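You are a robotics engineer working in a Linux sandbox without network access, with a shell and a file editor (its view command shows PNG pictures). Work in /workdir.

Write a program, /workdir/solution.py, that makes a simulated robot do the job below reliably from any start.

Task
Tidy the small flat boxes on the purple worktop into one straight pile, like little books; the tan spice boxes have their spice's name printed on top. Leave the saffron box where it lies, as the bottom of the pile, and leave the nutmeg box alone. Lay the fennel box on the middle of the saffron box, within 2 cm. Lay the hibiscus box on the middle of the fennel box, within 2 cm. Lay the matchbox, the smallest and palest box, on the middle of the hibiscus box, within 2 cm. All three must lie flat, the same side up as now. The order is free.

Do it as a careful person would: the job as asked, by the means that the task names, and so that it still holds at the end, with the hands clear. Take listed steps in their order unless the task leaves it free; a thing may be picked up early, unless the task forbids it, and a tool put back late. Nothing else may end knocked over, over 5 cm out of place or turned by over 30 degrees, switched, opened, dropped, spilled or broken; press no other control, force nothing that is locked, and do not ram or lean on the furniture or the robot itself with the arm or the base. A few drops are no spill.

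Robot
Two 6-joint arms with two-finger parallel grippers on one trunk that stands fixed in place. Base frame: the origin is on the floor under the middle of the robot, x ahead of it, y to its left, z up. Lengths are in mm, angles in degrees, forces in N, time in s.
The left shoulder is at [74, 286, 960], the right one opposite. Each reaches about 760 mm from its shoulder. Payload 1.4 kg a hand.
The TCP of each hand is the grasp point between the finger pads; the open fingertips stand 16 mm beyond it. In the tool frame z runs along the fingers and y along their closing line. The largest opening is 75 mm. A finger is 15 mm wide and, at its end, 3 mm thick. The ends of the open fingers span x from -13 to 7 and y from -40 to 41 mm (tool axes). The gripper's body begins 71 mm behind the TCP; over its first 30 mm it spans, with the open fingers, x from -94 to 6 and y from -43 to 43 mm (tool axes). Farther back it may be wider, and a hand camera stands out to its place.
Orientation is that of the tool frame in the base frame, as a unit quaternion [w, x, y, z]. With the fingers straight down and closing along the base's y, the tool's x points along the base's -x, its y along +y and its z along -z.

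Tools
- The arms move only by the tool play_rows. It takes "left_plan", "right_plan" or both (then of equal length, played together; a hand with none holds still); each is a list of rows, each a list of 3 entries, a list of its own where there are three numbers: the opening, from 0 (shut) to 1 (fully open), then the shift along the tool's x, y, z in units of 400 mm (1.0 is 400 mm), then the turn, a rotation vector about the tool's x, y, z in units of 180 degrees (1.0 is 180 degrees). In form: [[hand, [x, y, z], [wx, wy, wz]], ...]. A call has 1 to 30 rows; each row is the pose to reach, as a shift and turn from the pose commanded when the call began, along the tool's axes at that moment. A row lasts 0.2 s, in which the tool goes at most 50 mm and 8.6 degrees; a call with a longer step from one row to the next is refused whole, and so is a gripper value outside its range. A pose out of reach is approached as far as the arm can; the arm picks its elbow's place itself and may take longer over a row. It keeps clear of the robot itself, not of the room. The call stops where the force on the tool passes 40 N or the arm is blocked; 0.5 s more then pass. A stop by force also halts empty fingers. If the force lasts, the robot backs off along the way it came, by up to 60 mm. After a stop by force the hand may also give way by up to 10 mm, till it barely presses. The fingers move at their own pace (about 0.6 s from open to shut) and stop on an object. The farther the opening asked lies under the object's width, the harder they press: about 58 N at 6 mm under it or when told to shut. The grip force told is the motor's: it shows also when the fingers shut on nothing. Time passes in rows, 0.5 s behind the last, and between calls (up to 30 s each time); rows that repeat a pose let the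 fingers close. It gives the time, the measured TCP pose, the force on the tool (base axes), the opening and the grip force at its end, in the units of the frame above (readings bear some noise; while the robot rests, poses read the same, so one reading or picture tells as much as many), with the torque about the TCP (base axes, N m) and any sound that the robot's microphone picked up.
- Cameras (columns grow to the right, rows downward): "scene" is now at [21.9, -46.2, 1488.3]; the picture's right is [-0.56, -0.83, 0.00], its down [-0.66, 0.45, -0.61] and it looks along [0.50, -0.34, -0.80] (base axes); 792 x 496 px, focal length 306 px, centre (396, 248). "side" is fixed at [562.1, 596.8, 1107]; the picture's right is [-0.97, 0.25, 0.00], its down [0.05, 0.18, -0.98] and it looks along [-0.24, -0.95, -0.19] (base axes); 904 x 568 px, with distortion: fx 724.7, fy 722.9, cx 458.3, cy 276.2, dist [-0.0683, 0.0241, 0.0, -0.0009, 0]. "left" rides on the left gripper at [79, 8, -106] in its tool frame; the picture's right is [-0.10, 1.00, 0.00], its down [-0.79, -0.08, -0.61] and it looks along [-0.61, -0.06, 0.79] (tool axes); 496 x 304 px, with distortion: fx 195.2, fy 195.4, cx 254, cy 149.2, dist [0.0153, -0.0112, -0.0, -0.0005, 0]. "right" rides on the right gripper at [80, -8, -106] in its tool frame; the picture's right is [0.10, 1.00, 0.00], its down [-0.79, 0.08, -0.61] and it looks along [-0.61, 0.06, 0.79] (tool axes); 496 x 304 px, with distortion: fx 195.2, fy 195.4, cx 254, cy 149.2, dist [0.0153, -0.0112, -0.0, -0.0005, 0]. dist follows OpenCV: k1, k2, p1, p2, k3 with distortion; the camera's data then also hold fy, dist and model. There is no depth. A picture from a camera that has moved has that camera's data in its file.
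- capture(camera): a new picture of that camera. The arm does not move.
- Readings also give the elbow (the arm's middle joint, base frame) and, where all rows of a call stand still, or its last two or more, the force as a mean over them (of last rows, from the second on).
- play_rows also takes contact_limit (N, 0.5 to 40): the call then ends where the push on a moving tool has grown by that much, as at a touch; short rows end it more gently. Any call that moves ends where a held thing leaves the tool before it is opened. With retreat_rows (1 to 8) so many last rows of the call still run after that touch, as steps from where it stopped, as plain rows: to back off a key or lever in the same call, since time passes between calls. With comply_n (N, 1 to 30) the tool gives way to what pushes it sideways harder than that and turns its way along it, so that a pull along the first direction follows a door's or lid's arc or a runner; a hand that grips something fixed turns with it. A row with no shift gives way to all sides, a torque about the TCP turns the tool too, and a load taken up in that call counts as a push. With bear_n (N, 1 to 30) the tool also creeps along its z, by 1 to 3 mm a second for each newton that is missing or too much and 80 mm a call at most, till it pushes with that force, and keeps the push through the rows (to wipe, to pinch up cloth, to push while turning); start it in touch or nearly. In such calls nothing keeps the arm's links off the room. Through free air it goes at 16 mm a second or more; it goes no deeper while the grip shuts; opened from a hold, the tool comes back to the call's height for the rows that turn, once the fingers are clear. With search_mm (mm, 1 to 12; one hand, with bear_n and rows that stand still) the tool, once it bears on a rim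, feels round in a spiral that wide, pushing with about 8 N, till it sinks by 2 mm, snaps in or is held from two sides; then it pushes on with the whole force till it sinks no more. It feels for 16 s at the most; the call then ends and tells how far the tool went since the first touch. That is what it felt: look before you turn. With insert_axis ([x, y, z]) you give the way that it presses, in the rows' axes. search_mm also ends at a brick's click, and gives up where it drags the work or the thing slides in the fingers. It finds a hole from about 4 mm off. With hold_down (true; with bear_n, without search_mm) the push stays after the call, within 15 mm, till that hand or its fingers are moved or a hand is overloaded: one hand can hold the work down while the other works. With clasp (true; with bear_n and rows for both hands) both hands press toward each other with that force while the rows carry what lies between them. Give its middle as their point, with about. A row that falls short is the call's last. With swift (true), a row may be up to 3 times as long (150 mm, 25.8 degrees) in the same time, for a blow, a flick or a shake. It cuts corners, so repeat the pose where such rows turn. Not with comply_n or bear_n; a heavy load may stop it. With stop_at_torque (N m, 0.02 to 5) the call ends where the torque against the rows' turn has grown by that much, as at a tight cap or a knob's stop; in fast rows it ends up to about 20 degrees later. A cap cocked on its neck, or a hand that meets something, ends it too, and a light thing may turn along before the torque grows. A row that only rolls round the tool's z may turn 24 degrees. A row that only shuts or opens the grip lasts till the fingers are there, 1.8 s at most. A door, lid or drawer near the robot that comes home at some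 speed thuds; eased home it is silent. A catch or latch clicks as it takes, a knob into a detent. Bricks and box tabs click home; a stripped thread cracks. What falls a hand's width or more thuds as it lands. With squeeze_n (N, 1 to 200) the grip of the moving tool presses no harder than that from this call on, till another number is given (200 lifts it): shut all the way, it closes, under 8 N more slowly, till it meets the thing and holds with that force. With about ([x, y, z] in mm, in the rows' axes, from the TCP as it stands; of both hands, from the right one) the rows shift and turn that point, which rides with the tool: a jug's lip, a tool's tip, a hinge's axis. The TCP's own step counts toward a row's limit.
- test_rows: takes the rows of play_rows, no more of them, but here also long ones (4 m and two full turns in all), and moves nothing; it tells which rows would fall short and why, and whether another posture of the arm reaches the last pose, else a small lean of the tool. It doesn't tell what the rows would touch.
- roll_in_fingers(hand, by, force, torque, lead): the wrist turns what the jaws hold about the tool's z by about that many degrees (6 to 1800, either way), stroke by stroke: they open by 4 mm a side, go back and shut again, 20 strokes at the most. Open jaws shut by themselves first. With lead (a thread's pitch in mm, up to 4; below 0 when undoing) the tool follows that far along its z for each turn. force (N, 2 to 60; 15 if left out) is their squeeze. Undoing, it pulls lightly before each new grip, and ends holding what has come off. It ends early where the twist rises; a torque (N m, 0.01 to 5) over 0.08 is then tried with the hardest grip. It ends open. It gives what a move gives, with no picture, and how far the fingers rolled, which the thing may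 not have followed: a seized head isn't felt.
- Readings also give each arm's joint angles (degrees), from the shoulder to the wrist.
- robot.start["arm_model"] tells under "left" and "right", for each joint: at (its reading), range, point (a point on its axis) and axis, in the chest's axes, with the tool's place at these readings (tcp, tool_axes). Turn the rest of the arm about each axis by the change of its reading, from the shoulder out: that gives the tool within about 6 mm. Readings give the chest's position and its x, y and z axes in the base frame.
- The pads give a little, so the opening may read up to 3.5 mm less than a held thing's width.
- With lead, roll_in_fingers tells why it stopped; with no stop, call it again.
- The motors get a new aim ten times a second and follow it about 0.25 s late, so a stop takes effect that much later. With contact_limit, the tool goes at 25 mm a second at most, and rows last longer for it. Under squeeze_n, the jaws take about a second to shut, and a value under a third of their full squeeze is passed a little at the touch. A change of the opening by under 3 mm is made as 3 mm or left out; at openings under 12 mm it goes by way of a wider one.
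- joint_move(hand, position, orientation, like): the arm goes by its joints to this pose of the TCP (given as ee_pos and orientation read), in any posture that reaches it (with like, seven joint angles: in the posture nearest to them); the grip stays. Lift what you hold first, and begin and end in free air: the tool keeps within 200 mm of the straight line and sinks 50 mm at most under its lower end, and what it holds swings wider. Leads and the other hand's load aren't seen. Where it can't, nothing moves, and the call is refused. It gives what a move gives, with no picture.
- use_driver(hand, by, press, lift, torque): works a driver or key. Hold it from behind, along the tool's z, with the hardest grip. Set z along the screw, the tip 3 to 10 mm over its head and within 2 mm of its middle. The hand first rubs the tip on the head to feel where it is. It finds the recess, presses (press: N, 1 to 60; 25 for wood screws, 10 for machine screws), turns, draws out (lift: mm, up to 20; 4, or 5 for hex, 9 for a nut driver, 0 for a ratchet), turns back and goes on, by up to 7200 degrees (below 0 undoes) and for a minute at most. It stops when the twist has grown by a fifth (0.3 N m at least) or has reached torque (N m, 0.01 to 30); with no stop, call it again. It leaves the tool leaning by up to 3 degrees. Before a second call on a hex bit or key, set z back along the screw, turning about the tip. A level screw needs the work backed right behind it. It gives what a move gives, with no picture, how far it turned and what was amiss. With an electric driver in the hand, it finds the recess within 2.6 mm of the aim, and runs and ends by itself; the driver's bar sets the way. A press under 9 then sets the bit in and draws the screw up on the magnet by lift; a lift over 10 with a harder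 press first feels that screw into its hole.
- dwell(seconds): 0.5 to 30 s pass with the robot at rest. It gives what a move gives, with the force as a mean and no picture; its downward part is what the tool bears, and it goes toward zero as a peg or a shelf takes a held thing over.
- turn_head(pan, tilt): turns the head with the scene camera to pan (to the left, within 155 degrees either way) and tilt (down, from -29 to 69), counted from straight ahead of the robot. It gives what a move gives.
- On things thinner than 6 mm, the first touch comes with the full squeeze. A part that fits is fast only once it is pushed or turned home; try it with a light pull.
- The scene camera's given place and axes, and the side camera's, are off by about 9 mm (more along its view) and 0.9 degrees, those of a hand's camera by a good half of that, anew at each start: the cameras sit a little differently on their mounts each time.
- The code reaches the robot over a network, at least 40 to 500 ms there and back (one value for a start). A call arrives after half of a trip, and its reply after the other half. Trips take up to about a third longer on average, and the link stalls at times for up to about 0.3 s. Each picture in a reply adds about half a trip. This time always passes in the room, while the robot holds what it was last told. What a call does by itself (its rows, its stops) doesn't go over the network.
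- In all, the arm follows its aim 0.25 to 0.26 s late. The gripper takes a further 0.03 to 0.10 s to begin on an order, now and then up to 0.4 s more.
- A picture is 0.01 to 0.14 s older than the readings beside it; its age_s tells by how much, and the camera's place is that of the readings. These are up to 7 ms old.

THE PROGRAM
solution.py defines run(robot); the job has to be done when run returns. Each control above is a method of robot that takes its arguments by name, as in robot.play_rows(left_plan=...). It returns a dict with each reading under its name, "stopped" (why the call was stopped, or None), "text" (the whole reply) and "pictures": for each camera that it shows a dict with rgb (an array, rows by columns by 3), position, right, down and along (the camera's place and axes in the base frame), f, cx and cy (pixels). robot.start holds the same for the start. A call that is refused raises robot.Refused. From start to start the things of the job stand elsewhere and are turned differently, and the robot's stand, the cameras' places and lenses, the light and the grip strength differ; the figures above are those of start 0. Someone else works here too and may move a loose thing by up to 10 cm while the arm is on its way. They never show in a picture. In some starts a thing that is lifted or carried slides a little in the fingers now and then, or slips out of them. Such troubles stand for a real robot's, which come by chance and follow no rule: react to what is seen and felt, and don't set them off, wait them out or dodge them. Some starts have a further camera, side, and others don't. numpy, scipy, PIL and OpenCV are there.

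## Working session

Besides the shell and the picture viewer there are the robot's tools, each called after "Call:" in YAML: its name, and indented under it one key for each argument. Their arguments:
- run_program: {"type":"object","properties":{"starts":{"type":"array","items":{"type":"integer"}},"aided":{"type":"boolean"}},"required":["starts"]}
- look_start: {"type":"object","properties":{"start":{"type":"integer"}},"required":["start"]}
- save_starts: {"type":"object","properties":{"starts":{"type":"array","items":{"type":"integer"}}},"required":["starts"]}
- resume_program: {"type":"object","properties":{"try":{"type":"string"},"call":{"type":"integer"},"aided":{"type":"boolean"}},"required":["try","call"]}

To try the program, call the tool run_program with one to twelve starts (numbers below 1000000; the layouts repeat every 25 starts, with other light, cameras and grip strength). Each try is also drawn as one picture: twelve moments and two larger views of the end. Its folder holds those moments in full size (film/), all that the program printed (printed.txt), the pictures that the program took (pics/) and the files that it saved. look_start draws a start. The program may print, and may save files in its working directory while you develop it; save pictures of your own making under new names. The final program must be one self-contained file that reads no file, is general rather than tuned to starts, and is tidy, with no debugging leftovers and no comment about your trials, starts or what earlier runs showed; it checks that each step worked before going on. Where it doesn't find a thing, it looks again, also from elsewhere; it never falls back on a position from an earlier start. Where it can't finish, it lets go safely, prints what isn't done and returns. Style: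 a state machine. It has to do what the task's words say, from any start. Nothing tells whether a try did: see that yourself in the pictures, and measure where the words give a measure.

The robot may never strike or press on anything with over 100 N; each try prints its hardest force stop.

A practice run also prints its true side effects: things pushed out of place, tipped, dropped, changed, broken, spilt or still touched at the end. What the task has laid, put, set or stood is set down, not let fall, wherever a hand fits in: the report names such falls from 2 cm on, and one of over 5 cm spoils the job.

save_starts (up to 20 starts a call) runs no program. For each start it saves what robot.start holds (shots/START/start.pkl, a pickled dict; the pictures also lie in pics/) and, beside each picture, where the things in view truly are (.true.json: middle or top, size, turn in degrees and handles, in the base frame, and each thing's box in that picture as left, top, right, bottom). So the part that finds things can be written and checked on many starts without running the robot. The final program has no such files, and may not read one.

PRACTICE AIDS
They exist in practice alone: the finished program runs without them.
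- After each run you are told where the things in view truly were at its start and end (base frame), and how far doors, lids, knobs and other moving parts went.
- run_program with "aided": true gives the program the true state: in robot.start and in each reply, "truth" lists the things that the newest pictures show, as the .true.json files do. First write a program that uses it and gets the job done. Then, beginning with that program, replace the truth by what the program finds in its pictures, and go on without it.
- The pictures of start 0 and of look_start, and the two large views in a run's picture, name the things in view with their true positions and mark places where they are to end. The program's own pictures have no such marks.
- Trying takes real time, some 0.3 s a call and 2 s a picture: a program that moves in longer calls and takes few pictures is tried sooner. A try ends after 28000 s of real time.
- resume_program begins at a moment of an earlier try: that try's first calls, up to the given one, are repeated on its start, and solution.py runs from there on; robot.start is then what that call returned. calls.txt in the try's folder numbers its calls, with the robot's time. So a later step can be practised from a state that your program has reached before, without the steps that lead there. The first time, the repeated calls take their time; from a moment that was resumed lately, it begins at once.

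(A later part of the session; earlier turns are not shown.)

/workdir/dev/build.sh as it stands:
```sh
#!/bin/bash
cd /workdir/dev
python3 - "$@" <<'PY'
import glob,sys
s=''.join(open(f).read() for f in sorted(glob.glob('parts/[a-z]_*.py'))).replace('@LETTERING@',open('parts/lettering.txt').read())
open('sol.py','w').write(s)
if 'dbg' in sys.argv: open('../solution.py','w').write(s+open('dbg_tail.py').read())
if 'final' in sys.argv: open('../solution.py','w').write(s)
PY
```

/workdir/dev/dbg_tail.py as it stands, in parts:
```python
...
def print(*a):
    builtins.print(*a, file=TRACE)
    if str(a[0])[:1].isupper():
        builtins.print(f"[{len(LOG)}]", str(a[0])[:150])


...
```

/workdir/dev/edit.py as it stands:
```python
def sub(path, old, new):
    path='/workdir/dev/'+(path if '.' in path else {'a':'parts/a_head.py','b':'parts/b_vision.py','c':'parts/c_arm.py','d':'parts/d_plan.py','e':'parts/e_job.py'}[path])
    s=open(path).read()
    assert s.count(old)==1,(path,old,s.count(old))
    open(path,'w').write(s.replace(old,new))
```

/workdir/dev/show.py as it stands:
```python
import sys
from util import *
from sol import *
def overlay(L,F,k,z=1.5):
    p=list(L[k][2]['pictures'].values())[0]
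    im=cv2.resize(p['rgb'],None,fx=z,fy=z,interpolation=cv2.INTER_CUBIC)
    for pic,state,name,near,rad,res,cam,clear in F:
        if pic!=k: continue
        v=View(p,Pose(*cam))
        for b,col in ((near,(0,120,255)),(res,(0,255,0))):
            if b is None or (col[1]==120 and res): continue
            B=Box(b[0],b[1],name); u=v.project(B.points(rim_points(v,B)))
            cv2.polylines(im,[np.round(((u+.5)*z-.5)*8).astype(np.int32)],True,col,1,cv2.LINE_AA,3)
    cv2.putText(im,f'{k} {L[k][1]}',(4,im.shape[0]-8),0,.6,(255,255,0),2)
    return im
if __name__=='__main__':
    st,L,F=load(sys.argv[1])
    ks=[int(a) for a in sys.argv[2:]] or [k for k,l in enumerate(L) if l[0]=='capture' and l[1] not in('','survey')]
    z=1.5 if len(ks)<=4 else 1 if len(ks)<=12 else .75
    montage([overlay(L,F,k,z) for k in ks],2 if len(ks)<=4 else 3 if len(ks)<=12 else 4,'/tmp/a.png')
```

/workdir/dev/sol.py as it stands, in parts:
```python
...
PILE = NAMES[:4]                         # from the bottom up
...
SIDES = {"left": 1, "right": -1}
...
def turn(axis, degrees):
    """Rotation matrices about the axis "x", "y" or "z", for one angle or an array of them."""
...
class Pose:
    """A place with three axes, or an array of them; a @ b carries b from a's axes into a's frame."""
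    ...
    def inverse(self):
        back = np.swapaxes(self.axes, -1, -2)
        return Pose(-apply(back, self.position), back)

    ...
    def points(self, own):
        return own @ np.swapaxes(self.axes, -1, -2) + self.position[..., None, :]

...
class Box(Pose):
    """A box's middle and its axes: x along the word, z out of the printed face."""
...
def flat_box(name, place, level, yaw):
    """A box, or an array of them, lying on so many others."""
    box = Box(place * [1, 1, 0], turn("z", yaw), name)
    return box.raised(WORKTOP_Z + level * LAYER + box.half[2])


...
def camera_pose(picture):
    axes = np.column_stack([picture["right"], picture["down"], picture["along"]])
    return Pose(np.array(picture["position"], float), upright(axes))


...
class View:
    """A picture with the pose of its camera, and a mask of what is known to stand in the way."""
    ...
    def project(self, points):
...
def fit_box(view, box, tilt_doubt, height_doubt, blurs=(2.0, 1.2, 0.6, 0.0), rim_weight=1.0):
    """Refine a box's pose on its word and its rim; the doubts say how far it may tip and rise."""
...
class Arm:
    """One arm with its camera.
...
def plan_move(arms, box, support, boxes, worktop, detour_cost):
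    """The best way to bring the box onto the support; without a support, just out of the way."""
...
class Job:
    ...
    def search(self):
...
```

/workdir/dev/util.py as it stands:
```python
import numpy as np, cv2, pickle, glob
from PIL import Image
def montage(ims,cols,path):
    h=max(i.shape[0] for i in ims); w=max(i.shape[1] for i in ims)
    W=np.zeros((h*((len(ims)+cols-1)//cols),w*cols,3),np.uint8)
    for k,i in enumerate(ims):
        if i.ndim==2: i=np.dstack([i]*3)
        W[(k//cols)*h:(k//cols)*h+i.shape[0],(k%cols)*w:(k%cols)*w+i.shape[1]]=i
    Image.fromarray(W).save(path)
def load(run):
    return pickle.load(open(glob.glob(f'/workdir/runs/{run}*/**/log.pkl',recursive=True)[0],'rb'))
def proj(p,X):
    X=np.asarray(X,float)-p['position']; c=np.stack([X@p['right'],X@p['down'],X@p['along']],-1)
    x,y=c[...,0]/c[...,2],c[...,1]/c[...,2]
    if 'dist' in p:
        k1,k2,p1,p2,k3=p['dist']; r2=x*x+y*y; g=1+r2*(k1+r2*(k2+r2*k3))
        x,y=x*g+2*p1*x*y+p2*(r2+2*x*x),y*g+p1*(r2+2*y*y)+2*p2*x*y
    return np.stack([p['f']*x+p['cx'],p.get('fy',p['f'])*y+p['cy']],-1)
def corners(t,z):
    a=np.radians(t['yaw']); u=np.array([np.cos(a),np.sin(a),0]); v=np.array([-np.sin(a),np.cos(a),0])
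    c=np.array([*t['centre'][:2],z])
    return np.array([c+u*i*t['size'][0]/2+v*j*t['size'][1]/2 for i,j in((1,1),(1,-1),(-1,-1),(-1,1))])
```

View /tmp/a.png

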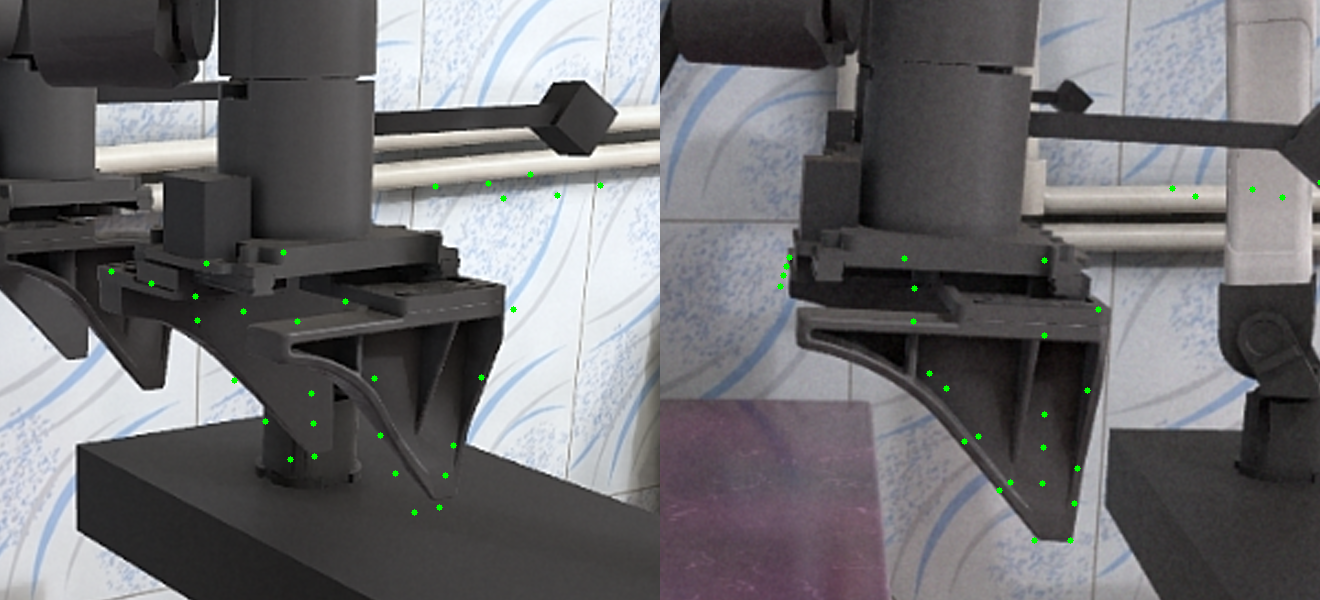

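```bash
cd /workdir/dev; python3 - <<'E'
from util import *
from sol import *
st,L,F=load('032_start18'); p=st['pictures']['side']; v=View(p,camera_pose(p))
w,x,y,z=st['left_orientation']; H=Pose(np.array(st['left_ee_pos'],float),Rotation.from_quat([x,y,z,w]).as_matrix())
c=v.project(H.points(np.array([[-20,0,-60.]])))[0].astype(int); Z=2.2
cam=H.inverse@v.camera
def back(px,py,Y):
    u=(np.array([px-660-330,py-300])+(c*Z).astype(int))/Z-.5
    r=cam.axes@np.append((u-v.middle)/v.focal,1); return (cam.position+r*(Y-cam.position[1])/r[1]).round(1)
for n,a in dict(tipfront=(1073,541,40),tipback=(1038,540,40),rootfront=(1108,332,68),heel_low=(799,346,50),heel_low2=(799,346,60),heel_top=(799,310,40),curve=(900,388,48),curve2=(960,445,45)).items(): print(n,back(*a))
E
cat > plan_bench.py <<'E'
import sys,glob,importlib,os
from util import *
def bench(m):
    out={}
    for lay in range(25):
        f=[g for g in sorted(glob.glob('/workdir/runs/0[123]*_start*')) if int(g.split('start')[1])%25==lay and int(g.split('/')[-1][:3]) not in(20,21,23,25,26,27,28)][-1]
        out[lay]=f
    return out
import sol_v2 as base
import json
LAY=json.load(open('layouts.json'))
def run(m):
    res={}
    for lay,T in LAY.items():
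        arms=[]
        for side in m.SIDES:
            a=m.Arm.__new__(m.Arm); a.side=side; a.base=m.ARM_BASE*[1,m.SIDES[side],1]
            a.reading=a.aim=m.Pose(np.array([250.,440*m.SIDES[side],1000]),m.turn('z',30*m.SIDES[side])@m.FINGERS_DOWN)
            a.correction=m.Pose(np.zeros(3),np.eye(3)); a.shunned=[]; arms.append(a)
        B={n:m.flat_box(n,np.array([x,y,0.]),0,yaw) for n,(x,y,yaw) in T.items()}
        xs=min(b.position[0] for b in B.values())
        top=np.array([[305,-650,825],[760,-650,825],[760,650,825],[305,650,825.]])
        s=''
        for n,sup in zip(m.PILE[1:],m.PILE):
            for d in range(3):
                p=m.plan_move(arms,B[n],B[sup],B.values(),top,4*(1+d)**2)
                g=p.box.inverse@p.pick; lean=-Rotation.from_matrix(g.axes@m.FINGERS_DOWN).as_euler('ZXY',degrees=True)[2]
                s+=f"{p.arm.side[0]}{lean:+.0f}{'' if p.support else '>'}({p.cost:.0f}) "
                B[n]=p.goal
                if p.support: break
            s+='| '
        res[lay]=s
    return res
from scipy.spatial.transform import Rotation
import sol
A,Bq=run(base),run(sol)
for k in A: print(f'{k:>2} {A[k]:58} {Bq[k] if A[k]!=Bq[k] else "="}')
E
python3 - <<'E'
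import glob,json,pickle
LAY={}
for f in sorted(glob.glob('/workdir/runs/0[123]*_start*/log.pkl')):
    run=f.split('/')[3]; lay=int(run.split('start')[1])%25
    if int(run[:3]) not in (24,29,30,32): continue
    if len(LAY.get(lay,{}))==5: continue
    st,L,F=pickle.load(open(f,'rb')); T={}
    for r in [st]+[l[2] for l in L]:
        for t in r.get('truth',[]) or []:
            if t['name'].endswith('box') and t['name'] not in T: T[t['name']]=[*t['centre'][:2],t['yaw']]
    LAY[lay]=T
N=("fennel box","saffron box","hibiscus box","matchbox","nutmeg box")
for k,v in {15:[(530,-114,-90),(539,-2,95),(461,256,-90),(442,13,-114),(640,145,-90)],16:[(517,-299,-90),(456,-174,-2),(517,37,-90),(418,-83,-126),(690,-80,-90)],
 20:[(474,-379,-90),(437,-60,154),(470,62,-90),(461,-230,-98),(640,-130,-90)],22:[(480,-398,-90),(489,-242,-48),(462,-105,-90),(370,-96,13),(640,-240,-90)],
 23:[(504,-266,-90),(488,-1,-83),(505,176,-90),(351,73,-63),(590,-32,-90)],24:[(420,-181,-90),(500,3,-59),(407,216,-90),(399,119,-87),(640,28,-90)]}.items(): LAY[k]=dict(zip(N,v))
json.dump({k:LAY[k] for k in sorted(LAY)},open('layouts.json','w')); print({k:len(v) for k,v in LAY.items()})
E
```

```text
tipfront [ 6.9 40.  16.1]
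tipback [-5. 40. 16.]
rootfront [  9.5  68.  -60.5]
heel_low [-87.6  50.  -52.1]
heel_low2 [-87.3  60.  -53.7]
heel_top [-88.   40.  -62.5]
curve [-54.   48.  -38.1]
curve2 [-33.3  45.  -18.3]
{0: 5, 12: 5, 6: 5, 8: 5, 10: 5, 14: 5, 5: 5, 1: 5, 2: 5, 3: 5, 4: 5, 7: 5, 9: 5, 11: 5, 13: 5, 18: 5, 19: 5, 17: 5, 21: 5, 15: 5, 16: 5, 20: 5, 22: 5, 23: 5, 24: 5}
```

```bash
cd /workdir/dev; python3 - <<'E'
from edit import sub
sub('a','''FINGER_BACK = np.array([[-6, 3, 16], [-19, 5, -2], [6.5, 5, 2], [-32, 10, -20], [-45, 20, -45]])
HOUSING = np.array([[-94, 45, -71], [-94, 15, -71], [-50, 45, -71], [6.5, 70, -68],
                    [98, 20, -103], [74, 20, -100], [45, 20, -100]])
''','''FINGER_BACK = np.array([[6.5, 5, 2], [-6, 3, 16], [-19, 5, 2], [-34, 10, -12], [-60, 15, -32],
                        [-89, 20, -52], [-89, 0, -52], [6.5, 32, -61]])
HOUSING = np.array([[-94, 45, -71], [-94, 15, -71], [98, 20, -103], [74, 20, -100], [45, 20, -100]])
''')
E
./build.sh; time python3 plan_bench.py
```

```text
 0 r+40(18) | r+30(5) | r+35(4) |                             =
 1 l+20(4) | l+20(3) | l+25(3) |                              =
 2 l+15(4) | l+20(2) | l+20(3) |                              =
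 3 r+10(3) | r+25(5) | r+15(3) |                              =
 4 r-0(2) | r+25(6) | r+5(3) |                                =
 5 r-10(3) | r-5(4) | r-15(4) |                               =
 6 r+40(15) | l+35(6) | l+40(7) |                             =
 7 r+35(7) | l+30(5) | l+35(5) |                              =
 8 r-30>(13) l+25(4) | l+25(4) | l+25(4) |                    =
 9 r+35(6) | l+30(4) | l+35(6) |                              =
10 r-30(11) | r-30(14) | r+30(6) |                            =
11 r+35(7) | l+30(6) | l+20(3) |                              =
12 r-25(5) | r-30(8) | r+30(6) |                              =
13 l+15(4) | l+20(3) | l+20(3) |                              =
14 r-0>(8) l+20(3) | l+20(4) | r+15>(8) l+20(3) |             =
15 r-30(6) | l+40(8) | r+35(7) |                              =
16 r-0(2) | r+35(7) | r+5(2) |                                =
17 l+35(7) | l+35(5) | l+35(5) |                              =
18 l+15(4) | l+15(5) | l+20(3) |                              l+15(4) | l+20(5) | l+20(3) | 
19 r-25(9) | r-25(16) | r+25(6) |                             r-25(9) | r+35(16) | r+25(6) | 
20 r-0(1) | l+20(4) | r+5(2) |                                =
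21 r-30>(27) l+40(9) | l+40(16) | l+40(11) |                  =
22 r-0(2) | r-0(3) | r+5(2) |                                 =
23 r-15(4) | l+25(5) | r-20(4) |                              =
24 r-0>(8) l+25(5) | l+25(4) | l+25(4) |                      =
real	3m38.880s
user	3m23.729s
sys	0m15.044s
```

```bash
cd /workdir/dev; python3 show.py 032_start44 82 84 86; python3 - <<'E'
from util import *
import sol as m, glob,re
st,L,F=load('032_start44')
for pic,state,name,near,rad,res,cam,clear in F:
    if pic in (82,84,86):
        p=list(L[pic][2]['pictures'].values())[0]; v=m.View(p,m.Pose(*cam)); v.clear=np.unpackbits(clear).reshape(v.clear.shape).astype(np.float32)
        n=m.Box(near[0],near[1],name)
        for bl in ((2.0,1.2,.6,0),(1.2,.6,0),(.6,0)):
            b=m.fit_box(v,n,6,15,bl); d=n.inverse@b; print(pic,bl,round(b.score,2),round(b.rim,2),d.position.round(1),round(d.tilt,1))
low=[]
for f in sorted(glob.glob('/workdir/runs/0[123]*/trace.txt')):
    s=''
    for l in open(f):
        if l.startswith('=='): s=l.split()[1]
        k=re.search(r'pic (\d+) (?:score (\S+) rim (\S+)|NONE)',l)
        if k and s=='grip': low.append((round(float(k[2] or 0)+float(k[3] or 0),2),k[2],f.split('/')[3],k[1]))
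print(len(low),sorted(low,key=lambda x:x[0])[:28])
E
```

```text
82 (2.0, 1.2, 0.6, 0) 0.91 0.45 [-1.4 -0.5 -0.5] 0.1
82 (1.2, 0.6, 0) 0.91 0.45 [-1.4 -0.5 -0.5] 0.1
82 (0.6, 0) 0.91 0.45 [-1.4 -0.5 -0.5] 0.1
84 (2.0, 1.2, 0.6, 0) 0.87 0.43 [-0.8 -0.3 -0.1] 0.0
84 (1.2, 0.6, 0) 0.87 0.43 [-0.8 -0.3 -0.1] 0.0
84 (0.6, 0) 0.87 0.43 [-0.7 -0.3 -0.1] 0.0
86 (2.0, 1.2, 0.6, 0) 0.81 0.44 [-1.1 -0.1  0.1] 0.1
86 (1.2, 0.6, 0) 0.81 0.44 [-1.1 -0.1  0.1] 0.1
86 (0.6, 0) 0.81 0.44 [-1.  -0.1  0.1] 0.1
1451 [(0.0, None, '013_start27', '225'), (0.0, None, '013_start27', '269'), (0.0, None, '013_start27', '290'), (0.0, None, '016_start104', '77'), (0.0, None, '017_start85', '141'), (0.0, None, '018_start89', '218'), (0.0, None, '022_start153', '172'), (0.0, None, '022_start156', '127'), (0.0, None, '024_start210', '81'), (0.0, None, '029_start203', '83'), (0.0, None, '030_start260', '79'), (0.0, None, '032_start44', '86'), (1.3, '0.87', '032_start44', '84'), (1.31, '0.84', '022_start162', '257'), (1.35, '0.80', '018_start78', '34'), (1.35, '0.88', '022_start156', '125'), (1.36, '0.85', '018_start84', '108'), (1.36, '0.91', '032_start44', '82'), (1.38, '0.90', '022_start162', '318'), (1.39, '0.94', '013_start25', '209'), (1.39, '0.88', '022_start162', '253'), (1.4, '0.82', '022_start156', '167'), (1.4, '0.88', '022_start162', '249'), (1.4, '0.88', '022_start162', '251'), (1.4, '0.93', '030_start256', '16'), (1.41, '0.95', '013_start25', '207'), (1.42, '0.95', '011_start6', '14'), (1.42, '0.85', '013_start25', '211')]
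```

View /tmp/a.png

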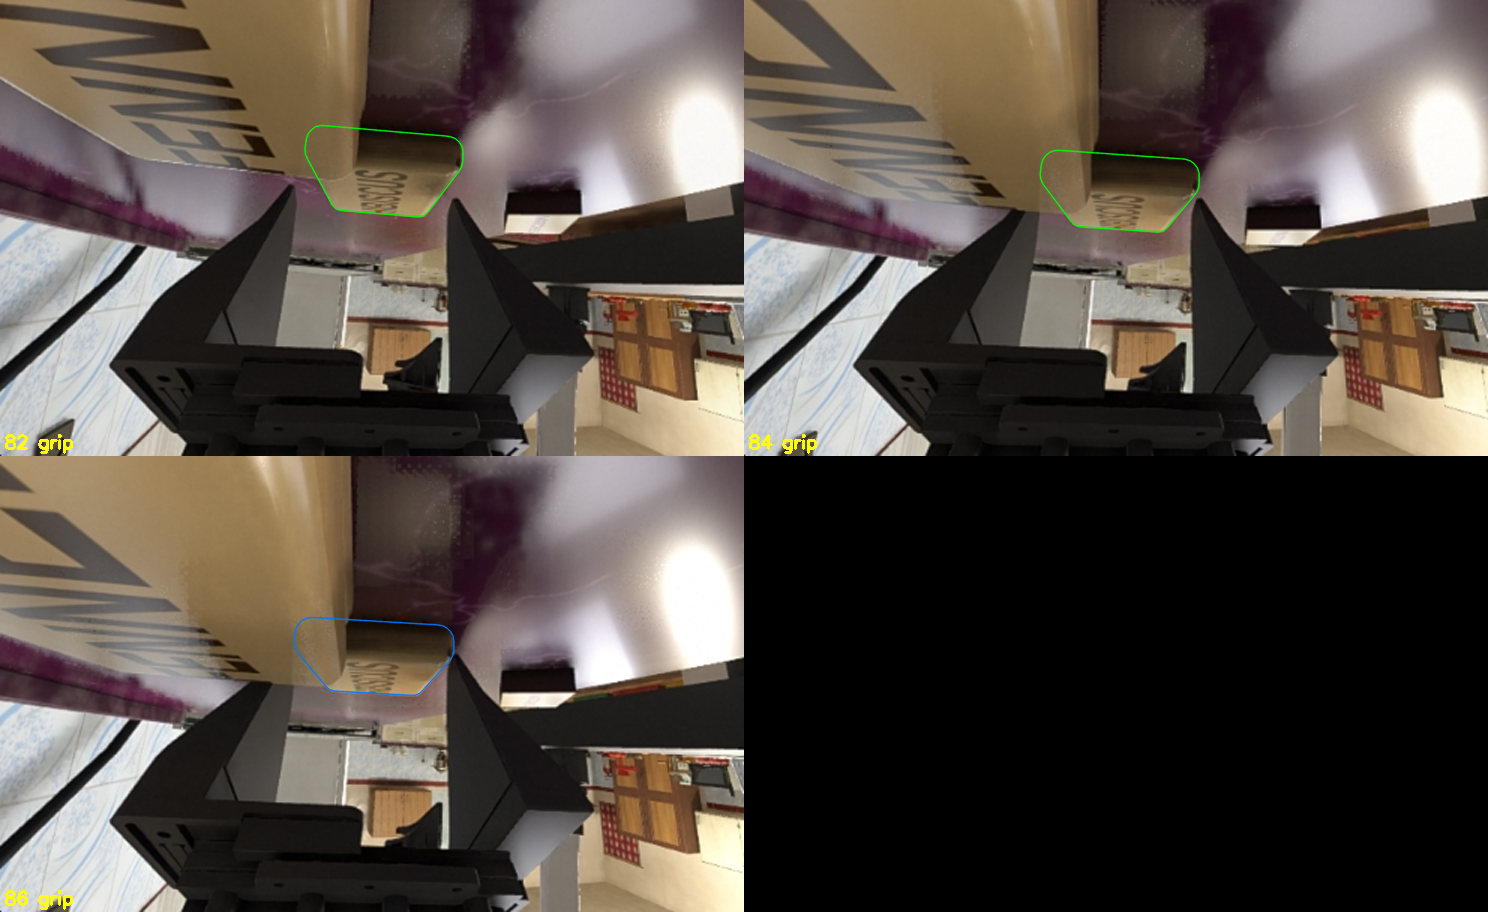

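```bash
cd /workdir/dev; ls; diff -r parts parts_v3; md5sum final_v3.py ../solution.py; wc -l parts/*
```

```text
bench.py
bench_cast.py
bench_make.py
bench_ref.py
bench_run.py
bench_var.py
brief.sh
build.sh
cal_ev.py
cases.pkl
cmp_fit.py
col.pkl
col_ev.py
col_make.py
collect.py
dbg_tail.py
edit.py
exp_common.py
exp_grip.py
final_v3.py
fing.py
fing2.py
fit0.py
force.py
head_all.py
head_all0.pkl
head_all1.pkl
head_ev.py
head_ev2.py
head_exp.py
head_exp0.pkl
head_exp1.pkl
head_make.py
heads.pkl
hv2.py
hview.py
ik.py
ikonly.py
kin.py
layouts.json
lint.py
load_ev.py
load_exp.py
load_make.py
load_stat.py
load_stat0.pkl
load_stat1.pkl
loads.pkl
parts
parts_v0
parts_v1
parts_v2
parts_v3
plan_bench.py
preset.py
reach.py
sheet.npy
show.py
sol.py
sol_v2.py
sw.py
t_err.py
t_err2.py
t_find.py
t_hand.py
t_head.py
t_held.py
t_over.py
t_plan.py
t_slip.py
t_survey.py
t_w.py
t_x.py
t_y.py
t_z.py
templ.py
templ2.py
util.py
variants.py
views.pkl
wt_ev.py
diff -r parts/a_head.py parts_v3/a_head.py
38,40c38,40
< FINGER_BACK = np.array([[6.5, 5, 2], [-6, 3, 16], [-19, 5, 2], [-34, 10, -12], [-60, 15, -32],
<                         [-89, 20, -52], [-89, 0, -52], [6.5, 32, -61]])
< HOUSING = np.array([[-94, 45, -71], [-94, 15, -71], [98, 20, -103], [74, 20, -100], [45, 20, -100]])
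---
> FINGER_BACK = np.array([[-6, 3, 16], [-19, 5, -2], [6.5, 5, 2], [-32, 10, -20], [-45, 20, -45]])
> HOUSING = np.array([[-94, 45, -71], [-94, 15, -71], [-50, 45, -71], [6.5, 70, -68],
>                     [98, 20, -103], [74, 20, -100], [45, 20, -100]])
e26da455c9e6ebc2e040a569a4ea57b1  final_v3.py
4ee3cc1619ccd22dff4648bd70784c73  ../solution.py
  182 parts/a_head.py
  387 parts/b_vision.py
  208 parts/c_arm.py
  174 parts/d_plan.py
  386 parts/e_job.py
   27 parts/lettering.txt
 1364 total
```

```bash
cd /workdir/dev; cat parts/a_head.py parts/d_plan.py
```

```text
"""Pile the fennel box, the hibiscus box and the matchbox on the saffron box.

The head camera finds the boxes and reads their names. The hand cameras, calibrated on their own
fingers, measure each box relative to the hand before it is gripped, in the grip, and before it is
set down. A box that no single grip can bring to the pile goes by way of a free spot on the worktop.
Lengths are in mm and angles in degrees.
"""
import base64
import itertools
from dataclasses import dataclass, replace
from enum import Enum, auto

import cv2
import numpy as np
from scipy.spatial.transform import Rotation, Slerp

NAMES = ("saffron box", "fennel box", "hibiscus box", "matchbox", "nutmeg box")
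PILE = NAMES[:4]                         # from the bottom up
SPICE_HALF, SPICE_ROUNDING = np.array([40.0, 30.0, 8.0]), 6.4
MATCHBOX_HALF = np.array([26.5, 18.0, 7.0])
LAYER = 2 * SPICE_HALF[2]
WORKTOP_Z = 825.0                        # a first guess: the hand cameras measure before any touch
UP = np.array([0.0, 0.0, 1.0])
CUBE = np.array(list(itertools.product((-1.0, 1.0), repeat=3)))

# The printed words in the order of NAMES, as one PNG: each 76 x 28 mm at 3 px/mm, centred on its box.
LETTERING = """
@LETTERING@
"""
WORD_SCALE = 3
WORDS = dict(zip(NAMES, np.split(cv2.imdecode(
    np.frombuffer(base64.b64decode(LETTERING), np.uint8), cv2.IMREAD_GRAYSCALE) / np.float32(255), 5)))

# The hand in tool axes. For a finger, y counts outward from its pad.
FINGER_OUTLINE = np.array([[6.5, 19.8, -40], [6.5, 7.6, -10.7], [6.5, 2.85, 16],
                           [6.5, 0, 16], [-6, 0, 16], [-32, 0, -20]])
FINGER_ROOT = np.array([[6.5, 32, -68], [-94, 32, -68], [-94, 0, -68], [6.5, 0, -68]])
FINGER_BACK = np.array([[6.5, 5, 2], [-6, 3, 16], [-19, 5, 2], [-34, 10, -12], [-60, 15, -32],
                        [-89, 20, -52], [-89, 0, -52], [6.5, 32, -61]])
HOUSING = np.array([[-94, 45, -71], [-94, 15, -71], [98, 20, -103], [74, 20, -100], [45, 20, -100]])
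FINGERTIP = np.array([0.0, 0.0, 16.0])
FINGERS_DOWN = np.diag([-1.0, 1.0, -1.0])
FULL_OPENING = 75.0
SIDES = {"left": 1, "right": -1}


class Setback(Exception):
    """A step did not work out."""


# ---------------------------------------------------------------------------------------- geometry

def turn(axis, degrees):
    """Rotation matrices about the axis "x", "y" or "z", for one angle or an array of them."""
    angle = np.radians(np.asarray(degrees, float))
    k = "xyz".index(axis)
    i, j = (k + 1) % 3, (k + 2) % 3
    matrix = np.zeros(angle.shape + (3, 3))
    matrix[..., k, k] = 1
    matrix[..., i, i] = matrix[..., j, j] = np.cos(angle)
    matrix[..., j, i], matrix[..., i, j] = np.sin(angle), -np.sin(angle)
    return matrix


def rotation(vector):
    return Rotation.from_rotvec(vector, degrees=True).as_matrix()


def rotation_vector(matrix):
    return Rotation.from_matrix(matrix).as_rotvec(degrees=True)


def upright(axes):
    """The true rotation nearest to axes that rounding has bent."""
    return Rotation.from_matrix(axes).as_matrix()


def angle_between(axes, others):
    return np.degrees(np.arccos(np.clip((np.sum(axes * others, axis=(-1, -2)) - 1) / 2, -1, 1)))


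def apply(matrices, vectors):
    return (matrices @ np.asarray(vectors, float)[..., None])[..., 0]


def bearing(vectors):
    return np.degrees(np.arctan2(vectors[..., 1], vectors[..., 0]))


def wrap(angle, period=360.0):
    return (angle + period / 2) % period - period / 2


def mirrored(points):
    """Points on the +y side of the hand, followed by their twins on the other side."""
    return np.vstack([points, points * [1, -1, 1]])


def grid(*values):
    """All combinations of the given values, as one flat array for each."""
    return [a.ravel() for a in np.meshgrid(*[np.asarray(v, float) for v in values], indexing="ij")]


@dataclass(eq=False)
class Pose:
    """A place with three axes, or an array of them; a @ b carries b from a's axes into a's frame."""
    position: np.ndarray
    axes: np.ndarray

    def __getitem__(self, index):
        return replace(self, position=self.position[index], axes=self.axes[index])

    def __matmul__(self, other):
        return replace(other, position=self.position + apply(self.axes, other.position),
                       axes=self.axes @ other.axes)

    @property
    def inverse(self):
        back = np.swapaxes(self.axes, -1, -2)
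        return Pose(-apply(back, self.position), back)

    @property
    def yaw(self):
        return bearing(self.axes[..., 0])

    def shifted(self, shift):
        position = self.position + shift
        return replace(self, position=position, axes=np.broadcast_to(self.axes, position.shape + (3,)))

    def raised(self, height):
        return self.shifted(np.multiply.outer(height, UP))

    def points(self, own):
        return own @ np.swapaxes(self.axes, -1, -2) + self.position[..., None, :]

    def apart(self, other):
        return np.linalg.norm((self.position - other.position)[..., :2], axis=-1)


@dataclass(eq=False)
class Box(Pose):
    """A box's middle and its axes: x along the word, z out of the printed face."""
    name: str
    score: float = 0.0                   # how well the picture showed its word
    rim: float = 0.0                     # and what share of its outline

    @property
    def half(self):
        return MATCHBOX_HALF if self.name == "matchbox" else SPICE_HALF

    @property
    def tilt(self):
        return np.degrees(np.arccos(np.clip(self.axes[2, 2], -1, 1)))

    @property
    def reversed(self):
        return replace(self, axes=self.axes * [-1, -1, 1])

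    @property
    def corners(self):
        return self.points(CUBE * self.half)

    @property
    def top(self):
        return self.corners[:, 2].max()

    @property
    def is_raised(self):
        return self.position[2] > WORKTOP_Z + LAYER

    def distance(self, points):
        """How far the points lie beside the box."""
        own = np.abs((points - self.position) @ turn("z", self.yaw))[..., :2]
        return np.linalg.norm(np.maximum(own - self.half[:2], 0), axis=-1)


def flat_box(name, place, level, yaw):
    """A box, or an array of them, lying on so many others."""
    box = Box(place * [1, 1, 0], turn("z", yaw), name)
    return box.raised(WORKTOP_Z + level * LAYER + box.half[2])


# ---------------------------------------------------------------------------------------- planning

BEYOND = 100.0                           # the cost of a pose that the arm cannot take
MOST_LEAN = 52.0                         # any more, and the hand's camera comes close to the worktop
PLAY = 15.0                              # how much wider than a box the fingers open


@dataclass(eq=False)
class Plan:
    """One box's move with one grip: onto the support, or without one onto a free spot."""
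    arm: Arm
    box: Box
    width: float
    pick: Pose
    goal: Box
    support: Box
    cost: float


def possible_grips(box, quarter):
    """Hand poses in the box's axes that pinch its long sides or, turned by a quarter, its ends.

    On a pile the fingertips stay higher, so as not to catch the box below.
    """
    lean, offset = grid(range(-30, 41, 5), np.linspace(-0.6, 0.6, 9))
    length, width = 2 * (box.half[1::-1] if quarter else box.half[:2])
    over_ground = (5.5 if box.is_raised else 3.5) + 6.3 * np.abs(np.sin(np.radians(lean)))
    tips = np.column_stack([offset * length / 2, np.zeros_like(lean), over_ground - box.half[2]])
    axes = turn("y", -lean) @ FINGERS_DOWN
    grips = Pose(np.zeros(3), turn("z", 90 * quarter)) @ Pose(tips - axes @ FINGERTIP, axes)
    return grips, width, (lean / 22) ** 2 + (lean > 35) + (offset / 0.28) ** 2 + 2 * quarter


def beside(box, others):
    """Those of the other boxes that do not lie wholly lower than this one."""
    return [other for other in others if other.top > box.position[2] - 2]


def pose_costs(arm, poses, width, obstacles):
    """What speaks against hand poses: little reach to spare, little room, a failure in a like pose."""
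    commands = arm.command_for(poses)
    margin = np.min([*arm.margins(commands), *arm.margins(commands.raised(18.0))], axis=0)
    costs = (np.clip(30 - margin, 0, 30) / 10) ** 2
    costs += (margin < LEAST_MARGIN) * (BEYOND + 5 * (LEAST_MARGIN - margin))
    costs += BEYOND * (-poses.axes[..., 2, 2] < np.cos(np.radians(MOST_LEAN)))
    for failed in arm.shunned:
        costs += 4 * ((angle_between(poses.axes, failed.axes) < 18) & (poses.apart(failed) < 100))
    near = margin > -20
    points = poses[near].points(hand_points(width + PLAY))
    room = np.full(len(points), 16.0)
    for box in obstacles:
        over = np.maximum(points[..., 2] - box.top, 0)
        room = np.minimum(room, np.hypot(box.distance(points), over).min(axis=-1))
    costs[near] += ((16 - room) / 4) ** 2 + BEYOND * (room < 1)
    return costs


def cheapest(poses, costs):
    """For each grip, the cheapest of its variants."""
    index = costs.argmin(axis=0), np.arange(costs.shape[1])
    return poses[index], costs[index]


def pick_poses(arm, box, grips, width, obstacles):
    """The hand may come a little askew: the closing fingers set the box straight."""
    flip, twist, roll = (v[:, None] for v in grid((0, 180), range(-15, 16, 3), range(-4, 5, 2)))
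    axes = turn("z", twist) @ turn("x", roll) @ grips.axes
    askew = Pose(grips.position + (grips.axes - axes) @ FINGERTIP, axes)
    poses = box @ Pose(np.zeros(3), turn("z", flip)) @ askew.raised(0.6 * np.abs(roll))
    effort = angle_between(poses.axes, arm.hand.axes) / 90 + poses.apart(arm.hand) / 300
    awkward = (twist / 6) ** 2 + (roll / 1.5) ** 2
    return cheapest(poses, pose_costs(arm, poses, width, beside(box, obstacles)) + awkward + effort)


def place_poses(arm, goal, grips, width, obstacles):
    """A box is laid in line with its goal, or as nearly so as the arm's reach allows."""
    skews = [0, 90] + [sign * angle for angle in (2, 4, 6, 9, 12, 16, 24, 40, 60) for sign in (1, -1)]
    flip, skew, roll = (v[:, None] for v in grid((0, 180), skews, range(-6, 7, 2)))
    askew = Pose(np.zeros(3), turn("z", flip + skew) @ turn("x", roll)).raised(0.45 * np.abs(roll))
    poses = goal @ askew @ grips
    untidy = np.minimum((skew / 2.5) ** 2, 25 + np.abs(skew) / 3) + (roll / 2.5) ** 2
    effort = angle_between(poses.axes, arm.hand.axes) / 180
    return cheapest(poses, pose_costs(arm, poses, width, beside(goal, obstacles)) + untidy + effort)


def well_inside(worktop, place):
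    return cv2.pointPolygonTest(worktop[:, :2].astype(np.float32), tuple(place[:2]), True) > 70


def free_spots(name, worktop, obstacles):
    """Places for the box, in several turns, well inside the worktop and away from other boxes."""
    x, y, yaw = grid(range(310, 600, 30), range(-420, 421, 60), range(0, 180, 30))
    places = np.column_stack([x, y, np.zeros_like(x)])
    free = np.array([well_inside(worktop, place) for place in places])
    for box in obstacles:
        free &= box.distance(places) > 85
    return flat_box(name, places[free], 0, yaw[free])


def box_on(name, support):
    box = replace(support, name=name)
    return box.shifted(support.axes[:, 2] * (support.half[2] + box.half[2]))


def plan_move(arms, box, support, boxes, worktop, detour_cost):
    """The best way to bring the box onto the support; without a support, just out of the way."""
    obstacles = [other for other in boxes if other is not box]
    spots = free_spots(box.name, worktop, obstacles)
    either_way = spots[:, None] @ Pose(np.zeros((2, 3)), turn("z", (0, 180)))
    direct, detours, onward = [], [], np.full(len(spots.position), np.inf if support else 0.0)
    for arm, quarter in itertools.product(arms, (0, 1) if box.name == "matchbox" else (0,)):
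        grips, width, grip_costs = possible_grips(box, quarter)
        picks, pick_costs = pick_poses(arm, box, grips, width, obstacles)
        spot_costs = grip_costs + pose_costs(arm, either_way[:, :, None] @ grips, width, obstacles).min(axis=1)
        detours.append((arm, width, picks, pick_costs + spot_costs))
        if support:
            goal = box_on(box.name, support)
            place_costs = place_poses(arm, goal, grips, width, obstacles)[1]
            onward = np.minimum(onward, (spot_costs + place_costs).min(axis=1))
            costs = pick_costs + grip_costs + place_costs
            direct.append(Plan(arm, box, width, picks[costs.argmin()], goal, support, costs.min()))
    plans = direct
    for arm, width, picks, costs in detours:
        costs = costs + (onward + detour_cost + spots.apart(box) / 200)[:, None]
        if costs.size:
            spot, grip = np.unravel_index(costs.argmin(), costs.shape)
            plans.append(Plan(arm, box, width, picks[grip], spots[spot], None, costs.min()))
    if not plans:
        raise Setback("the worktop has no free spot")
    return min(plans, key=lambda plan: plan.cost)


def plan_drag(arms, box, obstacles, worktop):
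    """The best way to drag the box, with the fingertips on its top, to where it can be gripped."""
    heading, lean = grid(range(0, 360, 30), range(0, 41, 10))
    axes = turn("z", heading) @ turn("y", -lean) @ FINGERS_DOWN
    presses = Pose(box.position - axes @ FINGERTIP, axes).raised(box.half[2] + 6.3 * np.sin(np.radians(lean)))
    face = np.column_stack(grid((-0.9, 0, 0.9), (-0.9, 0, 0.9), [0])) * box.half
    grips, width, grip_costs = possible_grips(box, 0)
    spread, plans = width - 35, []
    for direction, length in itertools.product(turn("z", range(0, 360, 30))[..., 0], (30, 60)):
        goal = flat_box(box.name, box.position + length * direction, 0, box.yaw)
        if well_inside(worktop, goal.position) and all(other.distance(goal.points(face)).all() for other in obstacles):
            onward = min((pick_poses(arm, goal, grips, width, obstacles)[1] + grip_costs).min() for arm in arms)
            poses = presses.shifted(np.linspace(0, length, 3)[:, None, None] * direction)
            for arm in arms:
                costs = pose_costs(arm, poses, spread, obstacles).max(axis=0) + (lean / 22) ** 2 + onward + length / 20
                plans.append(Plan(arm, box, spread, presses[costs.argmin()], goal, None, costs.min()))
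    if all(plan.cost >= BEYOND for plan in plans):
        raise Setback(f"the {box.name} can neither be gripped nor dragged clear")
    return min(plans, key=lambda plan: plan.cost)


def lookout(arm, view, place, support, boxes, tried):
    """A new pose near the place, over bare worktop, from which the camera sees the support past the load.

    The arm should be stretched about as far as at the place, since the readings' error changes with that.
    """
    direction, distance, height = grid(range(0, 360, 20), range(0, 141, 20), (22, 40))
    poses = place.shifted(turn("z", direction)[..., 0] * distance[:, None]).raised(height)
    face = np.column_stack(grid(np.linspace(-50, 50, 11), np.linspace(-40, 40, 9), [support.half[2]]))
    seen = view.sees(view.project(poses.inverse.points(support.points(face)))).mean(axis=1)
    eye = (poses @ view.camera).position - support.position
    size = np.log(np.maximum(eye[:, 2], 1) / np.linalg.norm(eye, axis=1) ** 3)
    room = np.min([box.distance((poses @ arm.held).position) for box in boxes], axis=0)
    margins = arm.margins(arm.command_for(poses))
    bend, bend_at_place = (np.sqrt(np.clip(arm.margins(arm.command_for(p))[0], 0, 50)) for p in (poses, place))
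    merit = (6 * seen + 0.7 * size - distance / 150 - height / 60 + np.minimum(room, 45) / 60
             + np.minimum(np.min(margins, axis=0) - LEAST_MARGIN, 0) / 8 - 0.5 * np.abs(bend - bend_at_place))
    for pose in tried:
        merit -= np.maximum(90 - poses.apart(pose), 0) / 30
    return poses[merit.argmax()]
```

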